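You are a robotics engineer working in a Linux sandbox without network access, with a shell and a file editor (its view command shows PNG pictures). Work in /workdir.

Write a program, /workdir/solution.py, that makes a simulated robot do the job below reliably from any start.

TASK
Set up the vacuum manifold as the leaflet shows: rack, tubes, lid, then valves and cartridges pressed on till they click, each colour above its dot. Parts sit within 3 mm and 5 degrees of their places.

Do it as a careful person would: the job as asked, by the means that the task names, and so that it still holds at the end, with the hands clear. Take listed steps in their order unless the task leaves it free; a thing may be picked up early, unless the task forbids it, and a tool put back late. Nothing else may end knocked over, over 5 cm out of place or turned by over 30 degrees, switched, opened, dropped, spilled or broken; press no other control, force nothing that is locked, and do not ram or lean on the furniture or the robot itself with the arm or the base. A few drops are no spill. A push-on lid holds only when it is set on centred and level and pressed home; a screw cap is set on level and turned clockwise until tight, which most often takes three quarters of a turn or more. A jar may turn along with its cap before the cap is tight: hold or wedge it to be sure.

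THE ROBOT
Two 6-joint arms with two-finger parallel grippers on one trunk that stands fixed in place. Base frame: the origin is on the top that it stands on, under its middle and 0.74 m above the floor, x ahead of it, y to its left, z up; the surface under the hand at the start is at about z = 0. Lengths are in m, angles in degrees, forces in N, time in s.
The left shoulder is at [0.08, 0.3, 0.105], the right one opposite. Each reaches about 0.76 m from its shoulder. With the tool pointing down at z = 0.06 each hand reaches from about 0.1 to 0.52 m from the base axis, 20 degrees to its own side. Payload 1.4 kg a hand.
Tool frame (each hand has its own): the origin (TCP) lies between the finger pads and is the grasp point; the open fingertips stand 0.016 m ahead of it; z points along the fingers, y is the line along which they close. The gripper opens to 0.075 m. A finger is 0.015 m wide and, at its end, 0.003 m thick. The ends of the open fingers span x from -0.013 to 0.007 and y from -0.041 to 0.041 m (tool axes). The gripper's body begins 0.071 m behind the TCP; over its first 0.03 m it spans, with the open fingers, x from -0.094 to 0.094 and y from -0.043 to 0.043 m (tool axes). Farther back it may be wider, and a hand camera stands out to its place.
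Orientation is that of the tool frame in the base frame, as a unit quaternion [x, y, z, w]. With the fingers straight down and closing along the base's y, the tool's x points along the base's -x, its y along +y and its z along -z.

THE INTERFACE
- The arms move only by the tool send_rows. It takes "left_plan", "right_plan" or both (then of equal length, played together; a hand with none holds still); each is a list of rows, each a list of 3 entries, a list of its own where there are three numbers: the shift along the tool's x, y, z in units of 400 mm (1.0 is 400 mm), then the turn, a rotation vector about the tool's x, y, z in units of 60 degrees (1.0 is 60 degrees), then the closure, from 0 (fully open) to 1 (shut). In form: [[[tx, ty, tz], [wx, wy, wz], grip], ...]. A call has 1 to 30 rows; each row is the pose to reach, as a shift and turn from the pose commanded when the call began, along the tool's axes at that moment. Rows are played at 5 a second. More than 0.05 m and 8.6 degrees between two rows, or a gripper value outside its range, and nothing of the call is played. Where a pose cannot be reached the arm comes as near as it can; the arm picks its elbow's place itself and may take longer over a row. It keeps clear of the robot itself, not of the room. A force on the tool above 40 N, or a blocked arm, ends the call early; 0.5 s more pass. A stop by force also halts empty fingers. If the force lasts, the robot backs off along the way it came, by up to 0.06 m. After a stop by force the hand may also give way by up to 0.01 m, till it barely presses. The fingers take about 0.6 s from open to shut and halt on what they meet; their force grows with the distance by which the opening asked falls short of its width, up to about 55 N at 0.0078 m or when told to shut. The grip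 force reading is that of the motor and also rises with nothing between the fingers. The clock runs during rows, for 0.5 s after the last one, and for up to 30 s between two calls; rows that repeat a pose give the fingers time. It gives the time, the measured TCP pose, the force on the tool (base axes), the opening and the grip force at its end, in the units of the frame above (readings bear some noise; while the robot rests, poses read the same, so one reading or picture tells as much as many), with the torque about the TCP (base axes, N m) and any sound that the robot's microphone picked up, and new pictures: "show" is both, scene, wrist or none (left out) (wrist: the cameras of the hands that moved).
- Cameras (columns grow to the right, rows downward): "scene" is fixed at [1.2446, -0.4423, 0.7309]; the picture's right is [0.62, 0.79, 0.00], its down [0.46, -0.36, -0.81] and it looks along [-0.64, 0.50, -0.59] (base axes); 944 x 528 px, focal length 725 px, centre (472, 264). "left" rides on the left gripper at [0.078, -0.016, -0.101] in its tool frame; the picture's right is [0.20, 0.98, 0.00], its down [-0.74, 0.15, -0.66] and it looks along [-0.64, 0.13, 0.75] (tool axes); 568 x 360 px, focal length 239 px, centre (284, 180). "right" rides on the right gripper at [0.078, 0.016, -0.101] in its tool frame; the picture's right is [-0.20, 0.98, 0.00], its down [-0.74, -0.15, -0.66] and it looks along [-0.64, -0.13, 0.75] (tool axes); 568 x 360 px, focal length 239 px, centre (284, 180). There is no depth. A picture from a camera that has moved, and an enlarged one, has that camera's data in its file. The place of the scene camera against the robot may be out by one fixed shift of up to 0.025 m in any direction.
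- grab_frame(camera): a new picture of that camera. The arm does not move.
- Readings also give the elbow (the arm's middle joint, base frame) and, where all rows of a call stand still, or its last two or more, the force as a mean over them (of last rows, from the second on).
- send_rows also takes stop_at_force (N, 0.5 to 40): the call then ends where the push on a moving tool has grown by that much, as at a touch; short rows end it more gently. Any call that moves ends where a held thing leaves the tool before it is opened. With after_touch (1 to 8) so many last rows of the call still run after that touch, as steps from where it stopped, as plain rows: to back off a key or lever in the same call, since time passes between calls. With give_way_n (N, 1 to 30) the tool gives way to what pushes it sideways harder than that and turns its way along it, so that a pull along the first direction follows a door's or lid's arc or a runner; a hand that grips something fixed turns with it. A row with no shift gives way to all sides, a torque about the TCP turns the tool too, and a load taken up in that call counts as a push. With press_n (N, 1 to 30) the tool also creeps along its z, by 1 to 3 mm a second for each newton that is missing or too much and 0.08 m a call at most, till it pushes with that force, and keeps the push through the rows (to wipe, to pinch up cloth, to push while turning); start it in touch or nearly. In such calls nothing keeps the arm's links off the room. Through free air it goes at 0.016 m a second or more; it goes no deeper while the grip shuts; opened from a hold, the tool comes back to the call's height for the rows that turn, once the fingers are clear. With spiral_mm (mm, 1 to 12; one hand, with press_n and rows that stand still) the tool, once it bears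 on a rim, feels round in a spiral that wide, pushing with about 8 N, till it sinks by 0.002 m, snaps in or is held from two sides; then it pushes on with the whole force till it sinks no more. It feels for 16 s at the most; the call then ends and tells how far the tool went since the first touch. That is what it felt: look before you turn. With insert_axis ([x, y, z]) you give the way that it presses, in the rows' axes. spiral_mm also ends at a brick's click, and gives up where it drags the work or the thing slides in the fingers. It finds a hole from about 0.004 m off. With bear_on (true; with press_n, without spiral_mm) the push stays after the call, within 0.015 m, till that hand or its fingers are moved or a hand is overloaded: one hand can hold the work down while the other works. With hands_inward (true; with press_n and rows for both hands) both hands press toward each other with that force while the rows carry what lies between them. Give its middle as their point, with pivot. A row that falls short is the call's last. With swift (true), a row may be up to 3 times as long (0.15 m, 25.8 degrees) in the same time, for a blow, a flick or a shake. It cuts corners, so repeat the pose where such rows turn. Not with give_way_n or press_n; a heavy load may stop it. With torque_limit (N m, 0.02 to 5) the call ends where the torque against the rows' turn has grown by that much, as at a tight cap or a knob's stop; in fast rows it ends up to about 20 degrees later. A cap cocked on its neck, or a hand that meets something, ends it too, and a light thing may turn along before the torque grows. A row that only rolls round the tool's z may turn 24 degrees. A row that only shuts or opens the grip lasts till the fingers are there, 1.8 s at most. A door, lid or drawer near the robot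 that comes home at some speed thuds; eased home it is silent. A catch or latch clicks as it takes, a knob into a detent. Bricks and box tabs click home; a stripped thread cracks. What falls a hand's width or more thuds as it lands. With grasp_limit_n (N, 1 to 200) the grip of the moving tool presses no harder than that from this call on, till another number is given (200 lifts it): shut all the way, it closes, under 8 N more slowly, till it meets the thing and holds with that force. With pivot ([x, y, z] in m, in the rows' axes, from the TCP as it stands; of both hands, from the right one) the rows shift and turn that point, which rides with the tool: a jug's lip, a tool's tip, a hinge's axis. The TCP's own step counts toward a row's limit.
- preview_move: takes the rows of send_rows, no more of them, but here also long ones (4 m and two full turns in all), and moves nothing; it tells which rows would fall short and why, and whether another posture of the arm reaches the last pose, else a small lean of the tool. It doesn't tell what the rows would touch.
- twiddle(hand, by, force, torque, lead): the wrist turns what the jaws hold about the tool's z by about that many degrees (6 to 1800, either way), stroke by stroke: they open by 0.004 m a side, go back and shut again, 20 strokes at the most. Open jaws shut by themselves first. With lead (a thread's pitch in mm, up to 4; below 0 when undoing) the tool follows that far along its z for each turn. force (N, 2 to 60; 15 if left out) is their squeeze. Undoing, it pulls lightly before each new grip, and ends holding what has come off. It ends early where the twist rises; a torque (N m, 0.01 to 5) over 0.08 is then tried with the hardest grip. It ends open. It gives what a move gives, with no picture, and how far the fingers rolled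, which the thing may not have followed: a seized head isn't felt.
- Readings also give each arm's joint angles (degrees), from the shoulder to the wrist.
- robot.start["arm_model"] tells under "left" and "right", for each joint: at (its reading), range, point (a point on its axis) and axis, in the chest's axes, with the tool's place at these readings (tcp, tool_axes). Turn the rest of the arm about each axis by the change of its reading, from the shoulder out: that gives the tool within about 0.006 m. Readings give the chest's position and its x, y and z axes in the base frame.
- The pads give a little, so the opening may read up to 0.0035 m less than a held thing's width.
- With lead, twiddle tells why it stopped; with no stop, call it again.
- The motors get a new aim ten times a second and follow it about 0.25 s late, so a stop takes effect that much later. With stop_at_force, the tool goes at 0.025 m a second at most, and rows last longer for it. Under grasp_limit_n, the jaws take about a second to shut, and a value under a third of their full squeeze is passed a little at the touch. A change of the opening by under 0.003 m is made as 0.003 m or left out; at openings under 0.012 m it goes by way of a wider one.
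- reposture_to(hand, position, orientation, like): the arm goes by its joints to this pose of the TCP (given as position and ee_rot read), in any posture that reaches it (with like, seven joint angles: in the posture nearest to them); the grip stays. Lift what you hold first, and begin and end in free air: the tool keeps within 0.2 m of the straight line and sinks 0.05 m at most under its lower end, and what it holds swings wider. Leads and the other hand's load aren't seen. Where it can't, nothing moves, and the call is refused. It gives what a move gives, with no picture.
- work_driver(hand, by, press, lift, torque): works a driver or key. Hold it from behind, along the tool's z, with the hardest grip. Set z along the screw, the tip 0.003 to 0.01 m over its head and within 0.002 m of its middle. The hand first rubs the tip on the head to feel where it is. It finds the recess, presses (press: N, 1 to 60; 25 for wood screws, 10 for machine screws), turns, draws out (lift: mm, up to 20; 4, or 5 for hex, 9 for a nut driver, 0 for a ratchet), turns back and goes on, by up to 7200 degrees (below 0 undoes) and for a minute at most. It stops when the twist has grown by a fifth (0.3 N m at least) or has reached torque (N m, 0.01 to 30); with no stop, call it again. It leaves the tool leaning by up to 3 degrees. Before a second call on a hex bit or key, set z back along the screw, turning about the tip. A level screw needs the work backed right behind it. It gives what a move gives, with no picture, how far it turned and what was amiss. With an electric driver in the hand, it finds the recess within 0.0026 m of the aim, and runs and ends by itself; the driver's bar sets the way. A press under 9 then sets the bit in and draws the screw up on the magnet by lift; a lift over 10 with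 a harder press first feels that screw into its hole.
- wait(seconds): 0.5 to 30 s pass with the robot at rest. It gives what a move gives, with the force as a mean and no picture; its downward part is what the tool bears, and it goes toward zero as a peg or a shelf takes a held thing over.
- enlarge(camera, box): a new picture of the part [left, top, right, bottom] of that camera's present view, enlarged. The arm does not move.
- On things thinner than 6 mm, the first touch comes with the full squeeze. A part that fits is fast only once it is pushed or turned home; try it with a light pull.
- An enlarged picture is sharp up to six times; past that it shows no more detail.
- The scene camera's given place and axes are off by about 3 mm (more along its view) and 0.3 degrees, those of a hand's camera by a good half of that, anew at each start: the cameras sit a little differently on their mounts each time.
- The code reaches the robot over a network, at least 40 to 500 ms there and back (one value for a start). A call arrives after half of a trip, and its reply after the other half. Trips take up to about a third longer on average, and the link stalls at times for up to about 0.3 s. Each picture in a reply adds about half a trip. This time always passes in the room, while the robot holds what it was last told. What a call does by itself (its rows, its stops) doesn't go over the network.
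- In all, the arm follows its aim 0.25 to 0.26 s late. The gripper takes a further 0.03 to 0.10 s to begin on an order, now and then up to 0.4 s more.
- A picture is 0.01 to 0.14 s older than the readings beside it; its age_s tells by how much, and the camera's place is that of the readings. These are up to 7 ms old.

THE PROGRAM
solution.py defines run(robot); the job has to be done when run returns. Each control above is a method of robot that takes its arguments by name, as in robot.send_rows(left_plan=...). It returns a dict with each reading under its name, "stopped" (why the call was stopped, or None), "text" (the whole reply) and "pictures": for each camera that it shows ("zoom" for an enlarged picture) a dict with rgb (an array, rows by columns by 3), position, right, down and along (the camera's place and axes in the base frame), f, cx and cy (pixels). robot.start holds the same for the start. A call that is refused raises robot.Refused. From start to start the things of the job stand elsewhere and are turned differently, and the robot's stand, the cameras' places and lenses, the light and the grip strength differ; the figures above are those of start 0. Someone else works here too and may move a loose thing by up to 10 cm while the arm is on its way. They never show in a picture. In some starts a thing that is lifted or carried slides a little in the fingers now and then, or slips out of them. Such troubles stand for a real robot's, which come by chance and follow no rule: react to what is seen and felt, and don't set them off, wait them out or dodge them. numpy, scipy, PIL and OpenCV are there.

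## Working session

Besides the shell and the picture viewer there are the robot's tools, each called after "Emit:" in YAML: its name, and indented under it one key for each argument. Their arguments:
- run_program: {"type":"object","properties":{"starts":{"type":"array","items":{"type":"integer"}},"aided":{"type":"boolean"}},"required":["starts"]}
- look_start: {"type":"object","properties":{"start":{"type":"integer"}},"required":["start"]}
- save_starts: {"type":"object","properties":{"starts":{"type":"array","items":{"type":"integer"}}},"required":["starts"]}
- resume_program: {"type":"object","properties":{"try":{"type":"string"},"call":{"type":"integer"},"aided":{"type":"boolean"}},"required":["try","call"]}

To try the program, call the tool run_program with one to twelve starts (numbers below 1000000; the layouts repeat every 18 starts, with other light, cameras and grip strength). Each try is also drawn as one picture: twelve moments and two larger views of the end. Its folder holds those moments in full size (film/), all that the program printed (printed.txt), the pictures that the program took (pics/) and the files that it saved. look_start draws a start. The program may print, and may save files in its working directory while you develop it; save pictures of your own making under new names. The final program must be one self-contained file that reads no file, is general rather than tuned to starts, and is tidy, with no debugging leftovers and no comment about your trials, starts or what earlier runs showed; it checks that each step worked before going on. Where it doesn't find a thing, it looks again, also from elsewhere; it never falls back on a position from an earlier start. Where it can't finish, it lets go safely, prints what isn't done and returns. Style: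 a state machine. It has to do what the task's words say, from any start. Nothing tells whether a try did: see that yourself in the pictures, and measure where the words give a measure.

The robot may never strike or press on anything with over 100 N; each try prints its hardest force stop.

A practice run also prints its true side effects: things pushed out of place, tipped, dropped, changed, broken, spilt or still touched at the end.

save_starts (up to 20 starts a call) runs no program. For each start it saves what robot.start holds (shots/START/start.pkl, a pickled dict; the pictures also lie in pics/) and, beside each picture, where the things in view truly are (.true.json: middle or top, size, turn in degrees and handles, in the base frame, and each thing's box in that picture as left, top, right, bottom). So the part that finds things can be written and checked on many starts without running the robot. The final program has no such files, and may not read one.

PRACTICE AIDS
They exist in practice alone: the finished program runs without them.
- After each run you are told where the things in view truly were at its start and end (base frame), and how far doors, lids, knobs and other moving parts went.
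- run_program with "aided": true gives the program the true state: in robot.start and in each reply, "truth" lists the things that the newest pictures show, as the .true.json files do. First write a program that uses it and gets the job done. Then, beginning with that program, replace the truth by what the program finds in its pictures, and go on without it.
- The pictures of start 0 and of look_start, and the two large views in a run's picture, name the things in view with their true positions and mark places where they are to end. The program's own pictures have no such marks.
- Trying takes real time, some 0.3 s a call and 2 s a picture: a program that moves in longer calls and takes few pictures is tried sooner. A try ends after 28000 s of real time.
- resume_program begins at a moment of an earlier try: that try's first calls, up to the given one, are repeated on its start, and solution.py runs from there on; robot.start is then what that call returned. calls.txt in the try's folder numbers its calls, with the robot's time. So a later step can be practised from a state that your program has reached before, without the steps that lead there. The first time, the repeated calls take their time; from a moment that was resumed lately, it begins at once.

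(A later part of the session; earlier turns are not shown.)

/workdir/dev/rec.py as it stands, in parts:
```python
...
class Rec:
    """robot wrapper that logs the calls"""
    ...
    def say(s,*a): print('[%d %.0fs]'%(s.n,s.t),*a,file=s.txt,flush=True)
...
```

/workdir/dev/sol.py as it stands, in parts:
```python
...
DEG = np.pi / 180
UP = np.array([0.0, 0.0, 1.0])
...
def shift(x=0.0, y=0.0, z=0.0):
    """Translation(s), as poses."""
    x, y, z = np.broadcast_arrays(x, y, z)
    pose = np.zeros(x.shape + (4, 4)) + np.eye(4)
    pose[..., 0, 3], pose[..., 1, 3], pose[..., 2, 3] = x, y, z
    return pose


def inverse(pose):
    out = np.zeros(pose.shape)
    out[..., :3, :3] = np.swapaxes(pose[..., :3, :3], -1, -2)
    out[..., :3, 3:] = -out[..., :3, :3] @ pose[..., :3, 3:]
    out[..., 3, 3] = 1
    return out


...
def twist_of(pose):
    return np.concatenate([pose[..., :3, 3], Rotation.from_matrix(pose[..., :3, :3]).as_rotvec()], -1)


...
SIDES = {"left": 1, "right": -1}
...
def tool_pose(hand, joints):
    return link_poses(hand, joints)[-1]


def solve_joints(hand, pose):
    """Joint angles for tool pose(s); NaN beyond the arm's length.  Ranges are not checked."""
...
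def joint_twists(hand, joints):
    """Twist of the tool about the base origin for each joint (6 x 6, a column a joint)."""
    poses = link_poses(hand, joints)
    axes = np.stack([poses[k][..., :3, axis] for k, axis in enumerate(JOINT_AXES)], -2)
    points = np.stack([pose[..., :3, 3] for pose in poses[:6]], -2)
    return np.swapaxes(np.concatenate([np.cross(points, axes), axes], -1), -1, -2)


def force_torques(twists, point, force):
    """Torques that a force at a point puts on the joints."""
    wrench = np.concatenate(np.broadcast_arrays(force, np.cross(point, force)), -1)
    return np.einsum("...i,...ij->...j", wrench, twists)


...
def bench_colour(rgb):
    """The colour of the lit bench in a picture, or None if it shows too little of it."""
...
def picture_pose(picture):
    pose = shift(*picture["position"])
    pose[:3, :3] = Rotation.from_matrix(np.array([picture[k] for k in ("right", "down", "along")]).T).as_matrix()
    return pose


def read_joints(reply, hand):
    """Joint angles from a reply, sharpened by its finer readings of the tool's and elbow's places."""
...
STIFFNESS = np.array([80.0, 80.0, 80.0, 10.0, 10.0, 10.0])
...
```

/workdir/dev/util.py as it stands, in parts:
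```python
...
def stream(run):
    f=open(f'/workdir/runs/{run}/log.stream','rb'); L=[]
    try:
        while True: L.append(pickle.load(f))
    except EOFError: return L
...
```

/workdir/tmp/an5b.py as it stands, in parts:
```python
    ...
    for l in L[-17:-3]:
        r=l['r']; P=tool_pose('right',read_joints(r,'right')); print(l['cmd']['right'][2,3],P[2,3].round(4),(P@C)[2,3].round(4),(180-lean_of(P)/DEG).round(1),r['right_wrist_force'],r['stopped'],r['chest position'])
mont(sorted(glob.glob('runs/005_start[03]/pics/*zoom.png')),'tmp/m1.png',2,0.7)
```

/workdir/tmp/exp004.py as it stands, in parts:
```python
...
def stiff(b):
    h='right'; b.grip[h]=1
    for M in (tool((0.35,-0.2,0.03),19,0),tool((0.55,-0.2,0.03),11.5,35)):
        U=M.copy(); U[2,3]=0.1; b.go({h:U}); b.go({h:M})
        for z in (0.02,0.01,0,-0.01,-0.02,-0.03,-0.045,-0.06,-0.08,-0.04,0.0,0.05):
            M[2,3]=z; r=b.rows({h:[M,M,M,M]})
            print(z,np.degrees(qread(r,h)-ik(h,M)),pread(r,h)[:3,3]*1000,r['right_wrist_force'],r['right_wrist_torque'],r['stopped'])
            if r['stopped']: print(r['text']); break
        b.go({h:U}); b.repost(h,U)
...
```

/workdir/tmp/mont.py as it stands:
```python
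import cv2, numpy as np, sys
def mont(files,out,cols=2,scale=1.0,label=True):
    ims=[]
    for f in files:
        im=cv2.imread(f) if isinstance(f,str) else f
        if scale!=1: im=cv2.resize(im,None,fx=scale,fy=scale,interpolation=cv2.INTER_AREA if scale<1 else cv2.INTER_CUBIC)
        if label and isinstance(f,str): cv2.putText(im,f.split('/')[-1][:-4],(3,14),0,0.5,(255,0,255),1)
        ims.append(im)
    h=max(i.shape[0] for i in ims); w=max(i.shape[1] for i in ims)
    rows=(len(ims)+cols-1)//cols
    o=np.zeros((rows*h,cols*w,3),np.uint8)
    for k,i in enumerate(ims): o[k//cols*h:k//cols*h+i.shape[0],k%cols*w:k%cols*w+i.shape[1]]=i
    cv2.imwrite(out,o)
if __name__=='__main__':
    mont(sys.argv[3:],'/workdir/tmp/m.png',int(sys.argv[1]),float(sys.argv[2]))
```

View /workdir/tmp/m.png

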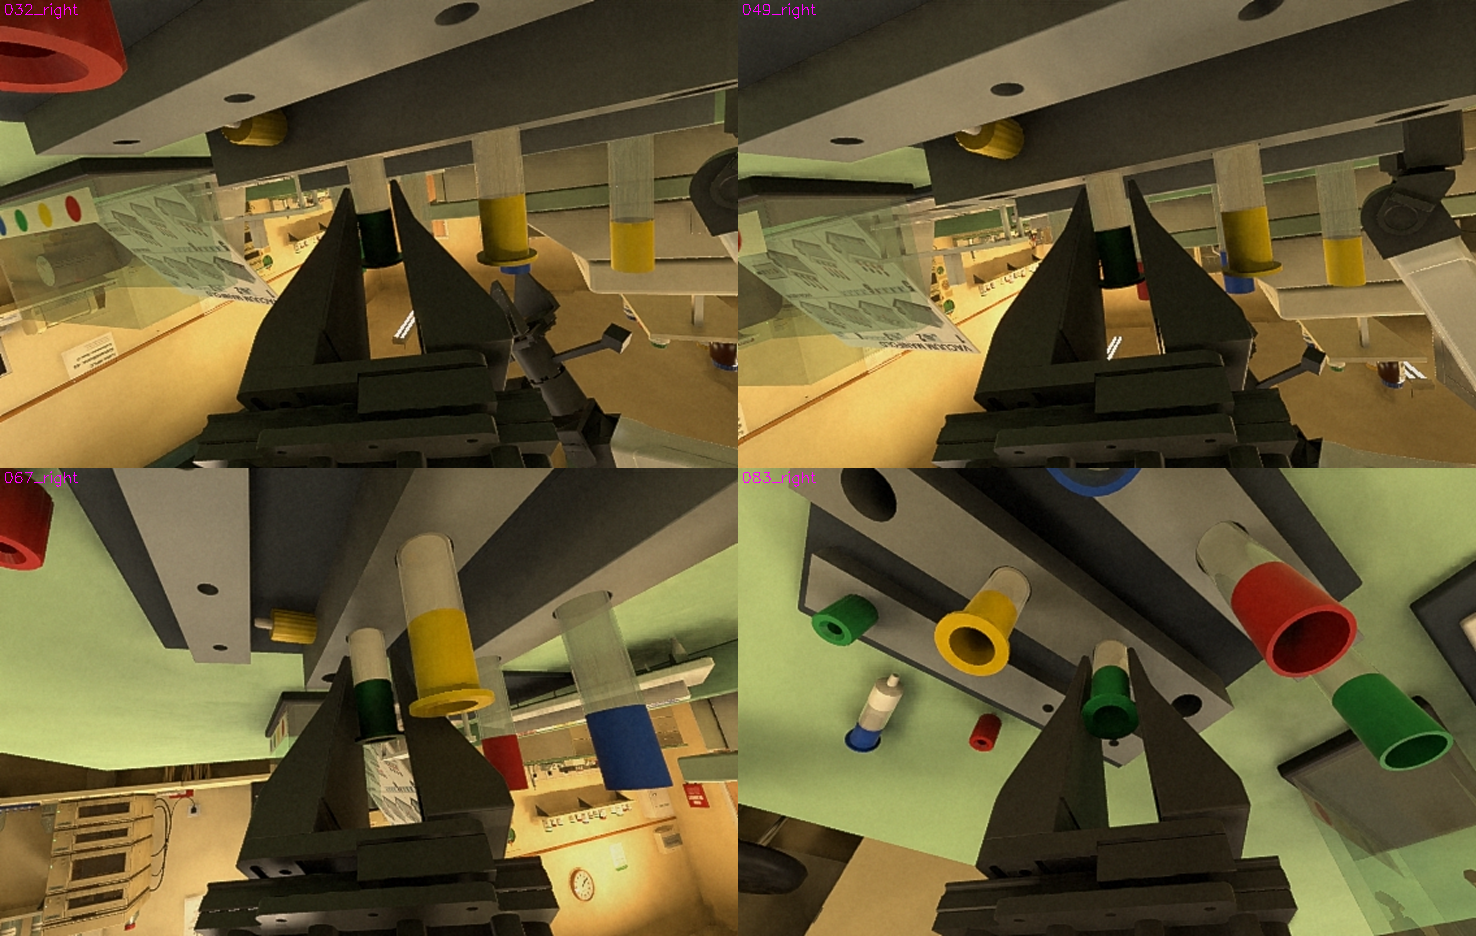

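```bash
cd /workdir; cat > tmp/an7.py <<'E'
import sys; sys.path.insert(0,'/workdir/dev')
from util import *
L=stream(sys.argv[1]); last=L[0]['r']
mount={h:inverse(tool_pose(h,read_joints(last,h)))@picture_pose(last['pictures'][h]) for h in SIDES}
for l in L[1:]:
    r=l['r']
    if 'left_position' in r:
        for h in SIDES:
            if h+'_plan' not in l['kw'] and l['kw'].get('hand')!=h:
                d=(read_joints(r,h)-read_joints(last,h))/DEG
                if abs(d).max()>0.03: print(l['n'],'idle',h,d,r['time_s'])
        last=r
    for h in SIDES:
        if h in r['pictures']: print(l['n'],h,(solve_joints(h,picture_pose(r['pictures'][h])@inverse(mount[h]))-read_joints(last,h))/DEG)
print(L[17]['r'])
E
python3 tmp/an7.py 007_start3 | cut -c1-900
```

```text
1 idle right [ 0.05  0.   -0.01 -0.01  0.   -0.  ] 1.8
3 idle left [ 0.02 -0.    0.03 -0.07  0.08 -0.09] 7.9
4 idle left [ 0.   -0.01  0.07  0.    0.01  0.  ] 13.2
6 left [ 0.11 -0.22  0.09  0.11 -0.08 -0.02]
7 right [ 0.18 -0.16  0.14 -0.08  0.04  0.37]
8 idle right [-0.05 -0.02  0.23 -0.09 -0.06  0.1 ] 27.3
9 idle left [ 0.01  0.07 -0.11  0.04  0.03  0.01] 30.2
11 left [ 0.11 -0.06  0.    0.08 -0.03  0.08]
12 right [ 0.14 -0.05 -0.03 -0.08  0.07  0.2 ]
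13 idle right [-0.04 -0.01 -0.1  -0.09 -0.1  -0.  ] 37.0
14 idle left [ 0.05 -0.    0.01  0.01 -0.08  0.1 ] 38.4
16 idle left [-0.   -0.    0.04 -0.04  0.    0.1 ] 46.4
17 right [ 0.11  0.04 -0.31  0.05  0.06  0.14]
23 idle left [-0.03 -0.01  0.03 -0.02 -0.07 -0.01] 55.3
25 right [ 0.05 -0.01 -0.26  0.12 -0.02  0.1 ]
27 idle left [-0.    0.01 -0.02  0.04  0.   -0.  ] 57.8
28 idle left [-0.   -0.02  0.01  0.07  0.   -0.  ] 59.7
31 right [ 0.14  0.1  -0.35  0.09  0.04  0.14]
39 right [ 0.13  0.03 -0.33  0.1   0.04  0.21]
43 idle left [ 0.02  0.01  0.04 -0.02 -0.02  0.  ] 77.9
44 idle left [-0.04 -0.11  0.07 -0.04 -0.04  0.01] 81.9
45 right [-0.05  0.16 -0.35  0.13 -0.01 -0.06]
54 right [-0.05  0.06 -0.17  0.01 -0.02 -0.02]
59 idle left [-0.02 -0.   -0.04  0.08  0.02 -0.01] 102.3
60 right [ 0.03 -0.05 -0.04  0.07  0.06  0.04]
61 idle left [-0.02  0.    0.   -0.01 -0.08 -0.01] 104.4
64 idle left [-0.01  0.    0.   -0.    0.01  0.1 ] 108.7
67 right [ 0.   -0.08  0.11  0.02 -0.03  0.12]
70 idle left [ 0.04  0.   -0.   -0.    0.03 -0.01] 114.3
84 idle left [-0.05  0.    0.01 -0.    0.08 -0.09] 134.0
{'stopped': None, 'text': 'taken', 'taken': '', 'truth': [{'name': 'manifold tank', 'centre': [0.637, 0.049, 0.062], 'size': [0.262, 0.104, 0.124], 'yaw': -2.0, 'tilt': 0, 'foot_top_z': [0.0, 0.124]}, {'name': 'collection rack', 'centre': [0.55, 0.172, 0.057], 'size': [0.185, 0.073, 0.098], 'yaw': 0.0, 'tilt': 0, 'foot_top_z': [0.008, 0.106]}, {'name': 'manifold lid', 'centre': [0.44, 0.329, 0.031], 'size': [0.208, 0.096, 0.053], 'yaw': 153.0, 'tilt': 3, 'foot_top_z': [-0.001, 0.062]}, {'name': 'red collection tube', 'centre': [0.316, 0.082, 0.058], 'size': [0.016, 0.016, 0.1], 'yaw': 0.0, 'tilt': 0, 'foot_top_z': [0.008, 0.108]}, {'name': 'yellow collection tube', 'centre': [0.212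, 0.082, 0.058], 'size': [0.016, 0.016, 0.1], 'yaw': 0.0, 'tilt': 0, 'foot_top_z': [0.008, 0.108]}, {'name': 'green collection tube', 'centre': [0.368, 0.082, 0.058], 'size': [0.016, 0.016, 0.1], 'yaw': 0.0, 't
```

```bash
cd /workdir; cat > solution.py <<'E'
import sys; sys.path.insert(0,'/workdir/dev')
from rec import Rec
from sol import *
np.set_printoptions(precision=2,suppress=True,linewidth=170)
def run(robot):
    r=Rec(robot); h='right'
    def state(tag): r.say(tag,'pos',np.array(r.last[h+'_position'])*1000,'q',read_joints(r.last,h)/DEG,'F',r.last.get(h+'_mean force'),r.last[h+'_wrist_force'],r.last[h+'_wrist_torque'])
    q=read_joints(r.last,h); T=tool_pose(h,q); down=(T[:3,:3].T@-UP).tolist(); state('start')
    still=[[0,0,0],[0,0,0],1]
    def ff(Fs):
        lev=force_torques(joint_twists(h,q),T[:3,3],-UP)/STIFFNESS
        tw=twist_of(inverse(T)@tool_pose(h,q+np.array(Fs)[:,None]*lev))
        return [[(t[:3]/.4).tolist(),(t[3:]/(60*DEG)).tolist(),1] for t in tw]
    def reset():
        for P in (shift(z=0.05)@T,):
            r.reposture_to(hand=h,position=P[:3,3].tolist(),orientation=Rotation.from_matrix(P[:3,:3]).as_quat().tolist())
        r.send_rows(right_plan=[[(np.array(down)*d/.4).tolist(),[0,0,0],1] for d in (.02,.04,.05,.05)]); state('reset')
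    for name,f in (
        ('pulse',lambda: r.send_rows(right_plan=ff([4,8,12,16,20,24,20,16,12,8,4,0]))),
        ('swift',lambda: r.send_rows(right_plan=ff([5,10,10,22,28,22,10,0]),swift=True)),
        ('slow',lambda: r.send_rows(right_plan=ff([4,8]+list(np.arange(10,17,.25))))),
        ('press',lambda: r.send_rows(right_plan=[still]*20,press_n=22,insert_axis=down)),
        ('press_bear',lambda: [(r.send_rows(right_plan=[still]*15,press_n=22,insert_axis=down,bear_on=True),state('bear')) for k in range(3)]),
        ('spiral',lambda: r.send_rows(right_plan=[still]*5,press_n=22,insert_axis=down,spiral_mm=3)),
        ('press_ff',lambda: r.send_rows(right_plan=ff([3,6,9,12,14,16]+[16]*10),press_n=25,insert_axis=down)),
        ('give_ff',lambda: r.send_rows(right_plan=ff([3,6,9,12,14,16,20]+[20]*8),give_way_n=30))):
        try: f(); state(name); reset()
        except r.Refused: pass
E
```

```text
(no output)
```

Emit:
resume_program:
  try: "007_start3"
  call: 84

```text
start 3: the program ran to its end; ended at 206 s after 26 calls; force stops 0; side effects: none; picture: runs/008_start3/film.png
truly, at the start (base frame, m): manifold tank middle [0.637, 0.049, 0.062], turned -2.0 degrees; collection rack middle [0.55, 0.172, 0.057], turned 0.0 degrees; manifold lid middle [0.44, 0.329, 0.031], turned 153.0 degrees; red collection tube middle [0.316, 0.082, 0.058], turned 0.0 degrees; yellow collection tube middle [0.212, 0.082, 0.058], turned 0.0 degrees; green collection tube middle [0.368, 0.082, 0.058], turned 0.0 degrees; blue collection tube middle [0.264, 0.082, 0.058], turned 0.0 degrees; red flow valve middle [0.295, -0.088, 0.015], turned 177.0 degrees; red extraction cartridge middle [0.131, 0.139, 0.009], turned -21.0 degrees; yellow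 flow valve middle [0.346, -0.01, 0.016], turned 174.0 degrees; yellow extraction cartridge middle [0.264, 0.02, 0.045], turned 0.0 degrees; green flow valve middle [0.212, -0.042, 0.027], turned 0.0 degrees; green extraction cartridge middle [0.316, 0.02, 0.045], turned 0.0 degrees; blue flow valve middle [0.153, 0.081, 0.008], turned -89.0 degrees; blue extraction cartridge middle [0.231, -0.124, 0.009], turned -2.0 degrees; lid board middle [0.55, 0.24, 0.004], turned 0.0 degrees
truly, at the end (base frame, m): manifold tank middle [0.637, 0.049, 0.062], turned -2.0 degrees; collection rack middle [0.55, 0.172, 0.057], turned 0.0 degrees; manifold lid middle [0.44, 0.329, 0.031], turned 153.0 degrees; red collection tube middle [0.316, 0.082, 0.058], turned 0.0 degrees; yellow collection tube middle [0.212, 0.082, 0.058], turned 0.0 degrees; green collection tube middle [0.368, 0.082, 0.058], turned 0.0 degrees; blue collection tube middle [0.264, 0.082, 0.058], turned 0.0 degrees; red flow valve middle [0.295, -0.088, 0.015], turned 177.0 degrees; red extraction cartridge middle [0.131, 0.139, 0.009], turned -21.0 degrees; yellow flow valve middle [0.346, -0.01, 0.016], turned 174.0 degrees; yellow extraction cartridge middle [0.264, 0.02, 0.045], turned 0.0 degrees; green flow valve middle [0.212, -0.042, 0.027], turned 0.0 degrees; green extraction cartridge middle [0.315, 0.021, 0.045], turned -1.0 degrees; blue flow valve middle [0.153, 0.081, 0.008], turned -89.0 degrees; blue extraction cartridge middle [0.231, -0.124, 0.009], turned -2.0 degrees; spectrophotometer wavelength dial middle [0.226, 0.745, 0.215], turned to -0.0 degrees (shut 0.0, open 150.0)
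truly, parts that move: spectrophotometer wavelength dial turns from 0 (shut) to 150 (open) degrees: -0 at the start, -0 to -0 on the way, -0 at the end
```

```bash
cd /workdir; cat $(ls -d runs/* | tail -1)/trace.txt
```

```text
[0 134s] start pos [ 634.7 -191.    26.7] q [10.77 39.92 86.99  0.69  0.28  0.61] F [1.2, 0.78, 14.21] [-1.9, -0.6, 3.1] [-0.02, 0.03, 0.01]
[1 137s] send_rows TEXT ['stops so far: 1'] None
[1 137s] pulse pos [ 634.8 -191.1   27.2] q [10.75 39.82 87.28  0.22  0.26  0.51] F None [-3.8, -0.3, 1.7] [-0.02, -0.03, -0.07]
[2 138s] reposture_to TEXT ['stops so far: 1'] None
[3 139s] send_rows TEXT ['stops so far: 1'] None
[3 139s] reset pos [ 635.8 -191.6   40.1] q [10.67 38.66 86.49  1.62  0.24  0.62] F None [0.3, -0.2, 2.4] [-0.03, 0.08, -0.01]
[4 141s] send_rows TEXT ['stops so far: 1'] None
[4 141s] swift pos [ 630.5 -190.5   27.2] q [10.96 39.41 87.15  1.93  0.45  0.59] F None [-2.4, -0.8, 2.0] [0.04, 0.1, 0.03]
[5 142s] reposture_to TEXT ['stops so far: 1'] None
[6 143s] send_rows TEXT ['stops so far: 1'] None
[6 143s] reset pos [ 635.4 -191.2   41.7] q [10.74 38.46 86.3   2.13  0.28  0.61] F None [0.1, 0.2, 2.0] [-0.02, 0.08, 0.01]
[7 150s] send_rows TEXT ['stops so far: 2', 'stopped in row 30 (right hand): the arm was blocked (hand on something outside); the commanded pose is now the measured one'] stopped in row 30 (right hand): the arm was blocked (hand on something outside); the commanded pose is now the measured one
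[7 150s] slow pos [ 630.4 -192.2   26. ] q [10.72 39.54 87.04  2.17  0.21  0.6 ] F None [0.2, -0.4, 2.5] [-0.02, 0.06, -0.01]
[8 151s] reposture_to TEXT ['stops so far: 2'] None
[9 153s] send_rows TEXT ['stops so far: 2'] None
[9 153s] reset pos [ 636.4 -190.9   40.4] q [10.79 38.78 86.11  1.99  0.35  0.59] F None [0.6, 0.5, 1.4] [0.0, 0.06, 0.01]
[10 157s] send_rows TEXT ['stops so far: 2'] None
[10 157s] press pos [ 644.4 -188.4   22.2] q [10.74 41.21 88.43 -5.47 -0.03  0.81] F [-4.34, -1.13, 14.48] [-8.2, -1.2, 23.7] [-0.37, 3.12, 0.13]
[11 158s] reposture_to TEXT ['stops so far: 2'] None
[12 160s] send_rows TEXT ['stops so far: 2'] None
[12 160s] reset pos [ 635.3 -190.5   40.3] q [10.67 38.7  86.19  2.13 -0.13  0.81] F None [0.9, 0.5, 2.0] [-0.02, 0.12, 0.0]
[13 163s] send_rows TEXT ['stops so far: 2'] None
[13 163s] bear pos [ 643.7 -188.7   22.3] q [10.7  41.03 88.74 -5.62 -0.09  0.9 ] F [-3.74, -1.02, 11.87] [-7.3, -1.8, 21.6] [-0.39, 3.29, 0.17]
[14 167s] send_rows TEXT ['stops so far: 2'] None
[14 167s] bear pos [ 643.6 -188.4   22.2] q [10.71 41.03 88.78 -5.7  -0.19  0.9 ] F [-8.74, -2.21, 23.05] [-9.9, -1.8, 23.1] [-0.35, 3.07, 0.15]
[15 170s] send_rows TEXT ['stops so far: 2'] None
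[15 170s] bear pos [ 643.6 -188.3   22.1] q [10.71 41.04 88.78 -5.7  -0.19  1.  ] F [-9.61, -2.35, 23.06] [-9.4, -2.4, 22.8] [-0.38, 2.98, 0.08]
[15 170s] press_bear pos [ 643.6 -188.3   22.1] q [10.71 41.04 88.78 -5.7  -0.19  1.  ] F [-9.61, -2.35, 23.06] [-9.4, -2.4, 22.8] [-0.38, 2.98, 0.08]
[16 171s] reposture_to TEXT ['stops so far: 2'] None
[17 172s] send_rows TEXT ['stops so far: 2'] None
[17 172s] reset pos [ 636.5 -189.8   40.6] q [10.68 38.82 85.9   2.21 -0.23  0.91] F None [-0.1, -0.6, 2.5] [0.03, 0.08, 0.01]
[18 192s] send_rows TEXT ['the right tool went since the first touch: [0.0023, 0.0003, 0.0001]', 'stops so far: 2'] None
[18 192s] spiral pos [ 644.6 -186.6   23.7] q [10.81 41.88 85.32 -0.98 -0.29  1.2 ] F [-2.92, -0.78, 9.38] [-7.0, -2.2, 9.2] [-0.07, -0.02, 0.03]
[19 193s] reposture_to TEXT ['stops so far: 2'] None
[20 194s] send_rows TEXT ['stops so far: 2'] None
[20 194s] reset pos [ 635.6 -190.2   42.4] q [10.66 38.54 86.03  2.33 -0.21  1.  ] F None [0.4, -0.6, 1.8] [0.04, 0.11, -0.03]
[21 198s] send_rows TEXT ['stops so far: 3', 'stopped in row 15 (right hand): the arm was blocked (hand on something outside); the commanded pose is now the measured one'] stopped in row 15 (right hand): the arm was blocked (hand on something outside); the commanded pose is now the measured one
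[21 198s] press_ff pos [ 628.7 -190.8   25.8] q [10.72 38.11 91.77 -4.22 -0.23  1.01] F [-9.7, -1.82, 26.8] [-5.5, -1.2, 3.0] [-0.02, 0.04, -0.02]
[22 199s] reposture_to TEXT ['stops so far: 3'] None
[23 200s] send_rows TEXT ['stops so far: 3'] None
[23 200s] reset pos [ 635.6 -190.3   40.6] q [10.65 38.69 86.21  2.02 -0.23  0.91] F None [0.8, 0.4, 2.6] [0.01, 0.08, 0.03]
[24 204s] send_rows TEXT ['stops so far: 4', 'stopped in row 15 (right hand): the arm was blocked (hand on something outside); the commanded pose is now the measured one'] stopped in row 15 (right hand): the arm was blocked (hand on something outside); the commanded pose is now the measured one
[24 204s] give_ff pos [ 629.7 -191.3   26.3] q [10.67 39.35 87.36  1.93 -0.25  0.99] F [0.49, 0.3, 18.76] [-1.2, 0.1, 1.6] [-0.01, 0.0, -0.02]
[25 205s] reposture_to TEXT ['stops so far: 4'] None
[26 206s] send_rows TEXT ['stops so far: 4'] None
[26 206s] reset pos [ 635.6 -190.4   40.7] q [10.67 38.67 86.27  1.92 -0.13  0.91] F None [0.9, 0.9, 2.2] [0.03, 0.07, 0.0]
```

```bash
cd /workdir; df -h . | tail -1; python3 - <<'E'
import sys; sys.path.insert(0,'/workdir/dev')
from util import *
for f in sorted(glob.glob('runs/007_start3/pics/*.png')):
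    im=cv2.imread(f)[...,::-1]; print(f[-14:],bench_colour(im),im.reshape(-1,3).mean(0),np.percentile(im[...,1],[50,97]))
E
cat tmp/cls.py; cat runs/007_start3/pics/033_zoom.json
```

```text
/dev/vda        252G  1.9G   80G   3% /
s/000_left.png [186. 200. 124.] [127.21 122.92  80.62] [107. 242.]
/000_right.png [165. 173. 103.] [108.33 103.76  60.83] [118. 183.]
/000_scene.png [201. 214. 134.] [139.08 128.03  82.93] [133. 224.]
/007_scene.png [204. 217. 137.] [138.23 127.62  82.5 ] [131. 226.]
s/008_left.png [183. 195. 120.] [126.21 124.06  81.78] [133. 216.]
/009_right.png [161. 169. 101.] [111.18 109.99  67.26] [128. 180.]
/013_scene.png [199. 213. 134.] [138.36 127.99  82.93] [132. 223.]
s/014_left.png [181. 194. 121.] [118.4  114.22  74.13] [103. 229.]
/015_right.png [173. 182. 109.] [105.25 101.07  60.84] [ 70. 199.]
/022_right.png None [99.12 85.54 48.46] [ 87. 171.]
/032_right.png None [99.21 82.91 48.71] [ 80. 188.]
s/033_zoom.png [189. 200. 122.] [126.62 128.75  83.72] [139. 217.]
/039_right.png None [96.54 83.63 48.25] [ 85. 171.]
/049_right.png None [97.83 85.1  51.66] [ 83. 194.]
s/050_zoom.png [189. 201. 122.] [125.81 127.75  83.19] [140. 217.]
/056_right.png [164. 172. 106.] [118.39 107.54  64.04] [114. 201.]
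/067_right.png [174. 182. 112.] [113.46 100.59  61.52] [104. 207.]
s/068_zoom.png [194. 206. 126.] [135.27 138.44  89.35] [153. 219.]
/075_right.png [151. 160.  94.] [90.14 87.39 53.34] [ 88. 173.]
/083_right.png [164. 172. 102.] [95.53 92.04 56.26] [ 91. 187.]
s/084_zoom.png [196. 207. 126.] [132.73 135.81  87.64] [148. 217.]
s/090_zoom.png [199. 213. 134.] [168.16 176.08 111.37] [198. 228.]
import sys; sys.path.insert(0,'/workdir/dev')
from util import *
ims=[]
pal=np.array([(255,0,255),(150,220,150),(0,0,0),(120,120,120),(255,255,255),(255,0,0),(255,220,0),(0,140,0),(0,0,255)],float)
for n in sys.argv[1:]:
    L=loadrun(f'006_start{n}'); R=[withpics(l['r']) for l in L]; w=World(R[0])
    for k,c in ((5,'scene'),(3,'left')):
        v=View(c,R[k]['pictures'][c],w.balances[c]); C=v.classes().astype(float)/255; C[...,0]=1-C[...,1:].sum(-1)
        for im in (v.rgb,C@pal): ims.append(cv2.resize(np.clip(im,0,255).astype(np.uint8)[...,::-1],(500,290),interpolation=cv2.INTER_AREA))
mont(ims,'tmp/m.png',4)
{"position": [1.4406, -0.3587, 1.0874], "right": [0.4938, 0.8696, 0.0], "down": [0.6186, -0.3513, -0.7028], "along": [-0.6112, 0.3471, -0.7113], "f": 3613.0, "cx": 1062.3, "cy": 488.2, "age_s": 0.076}
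```

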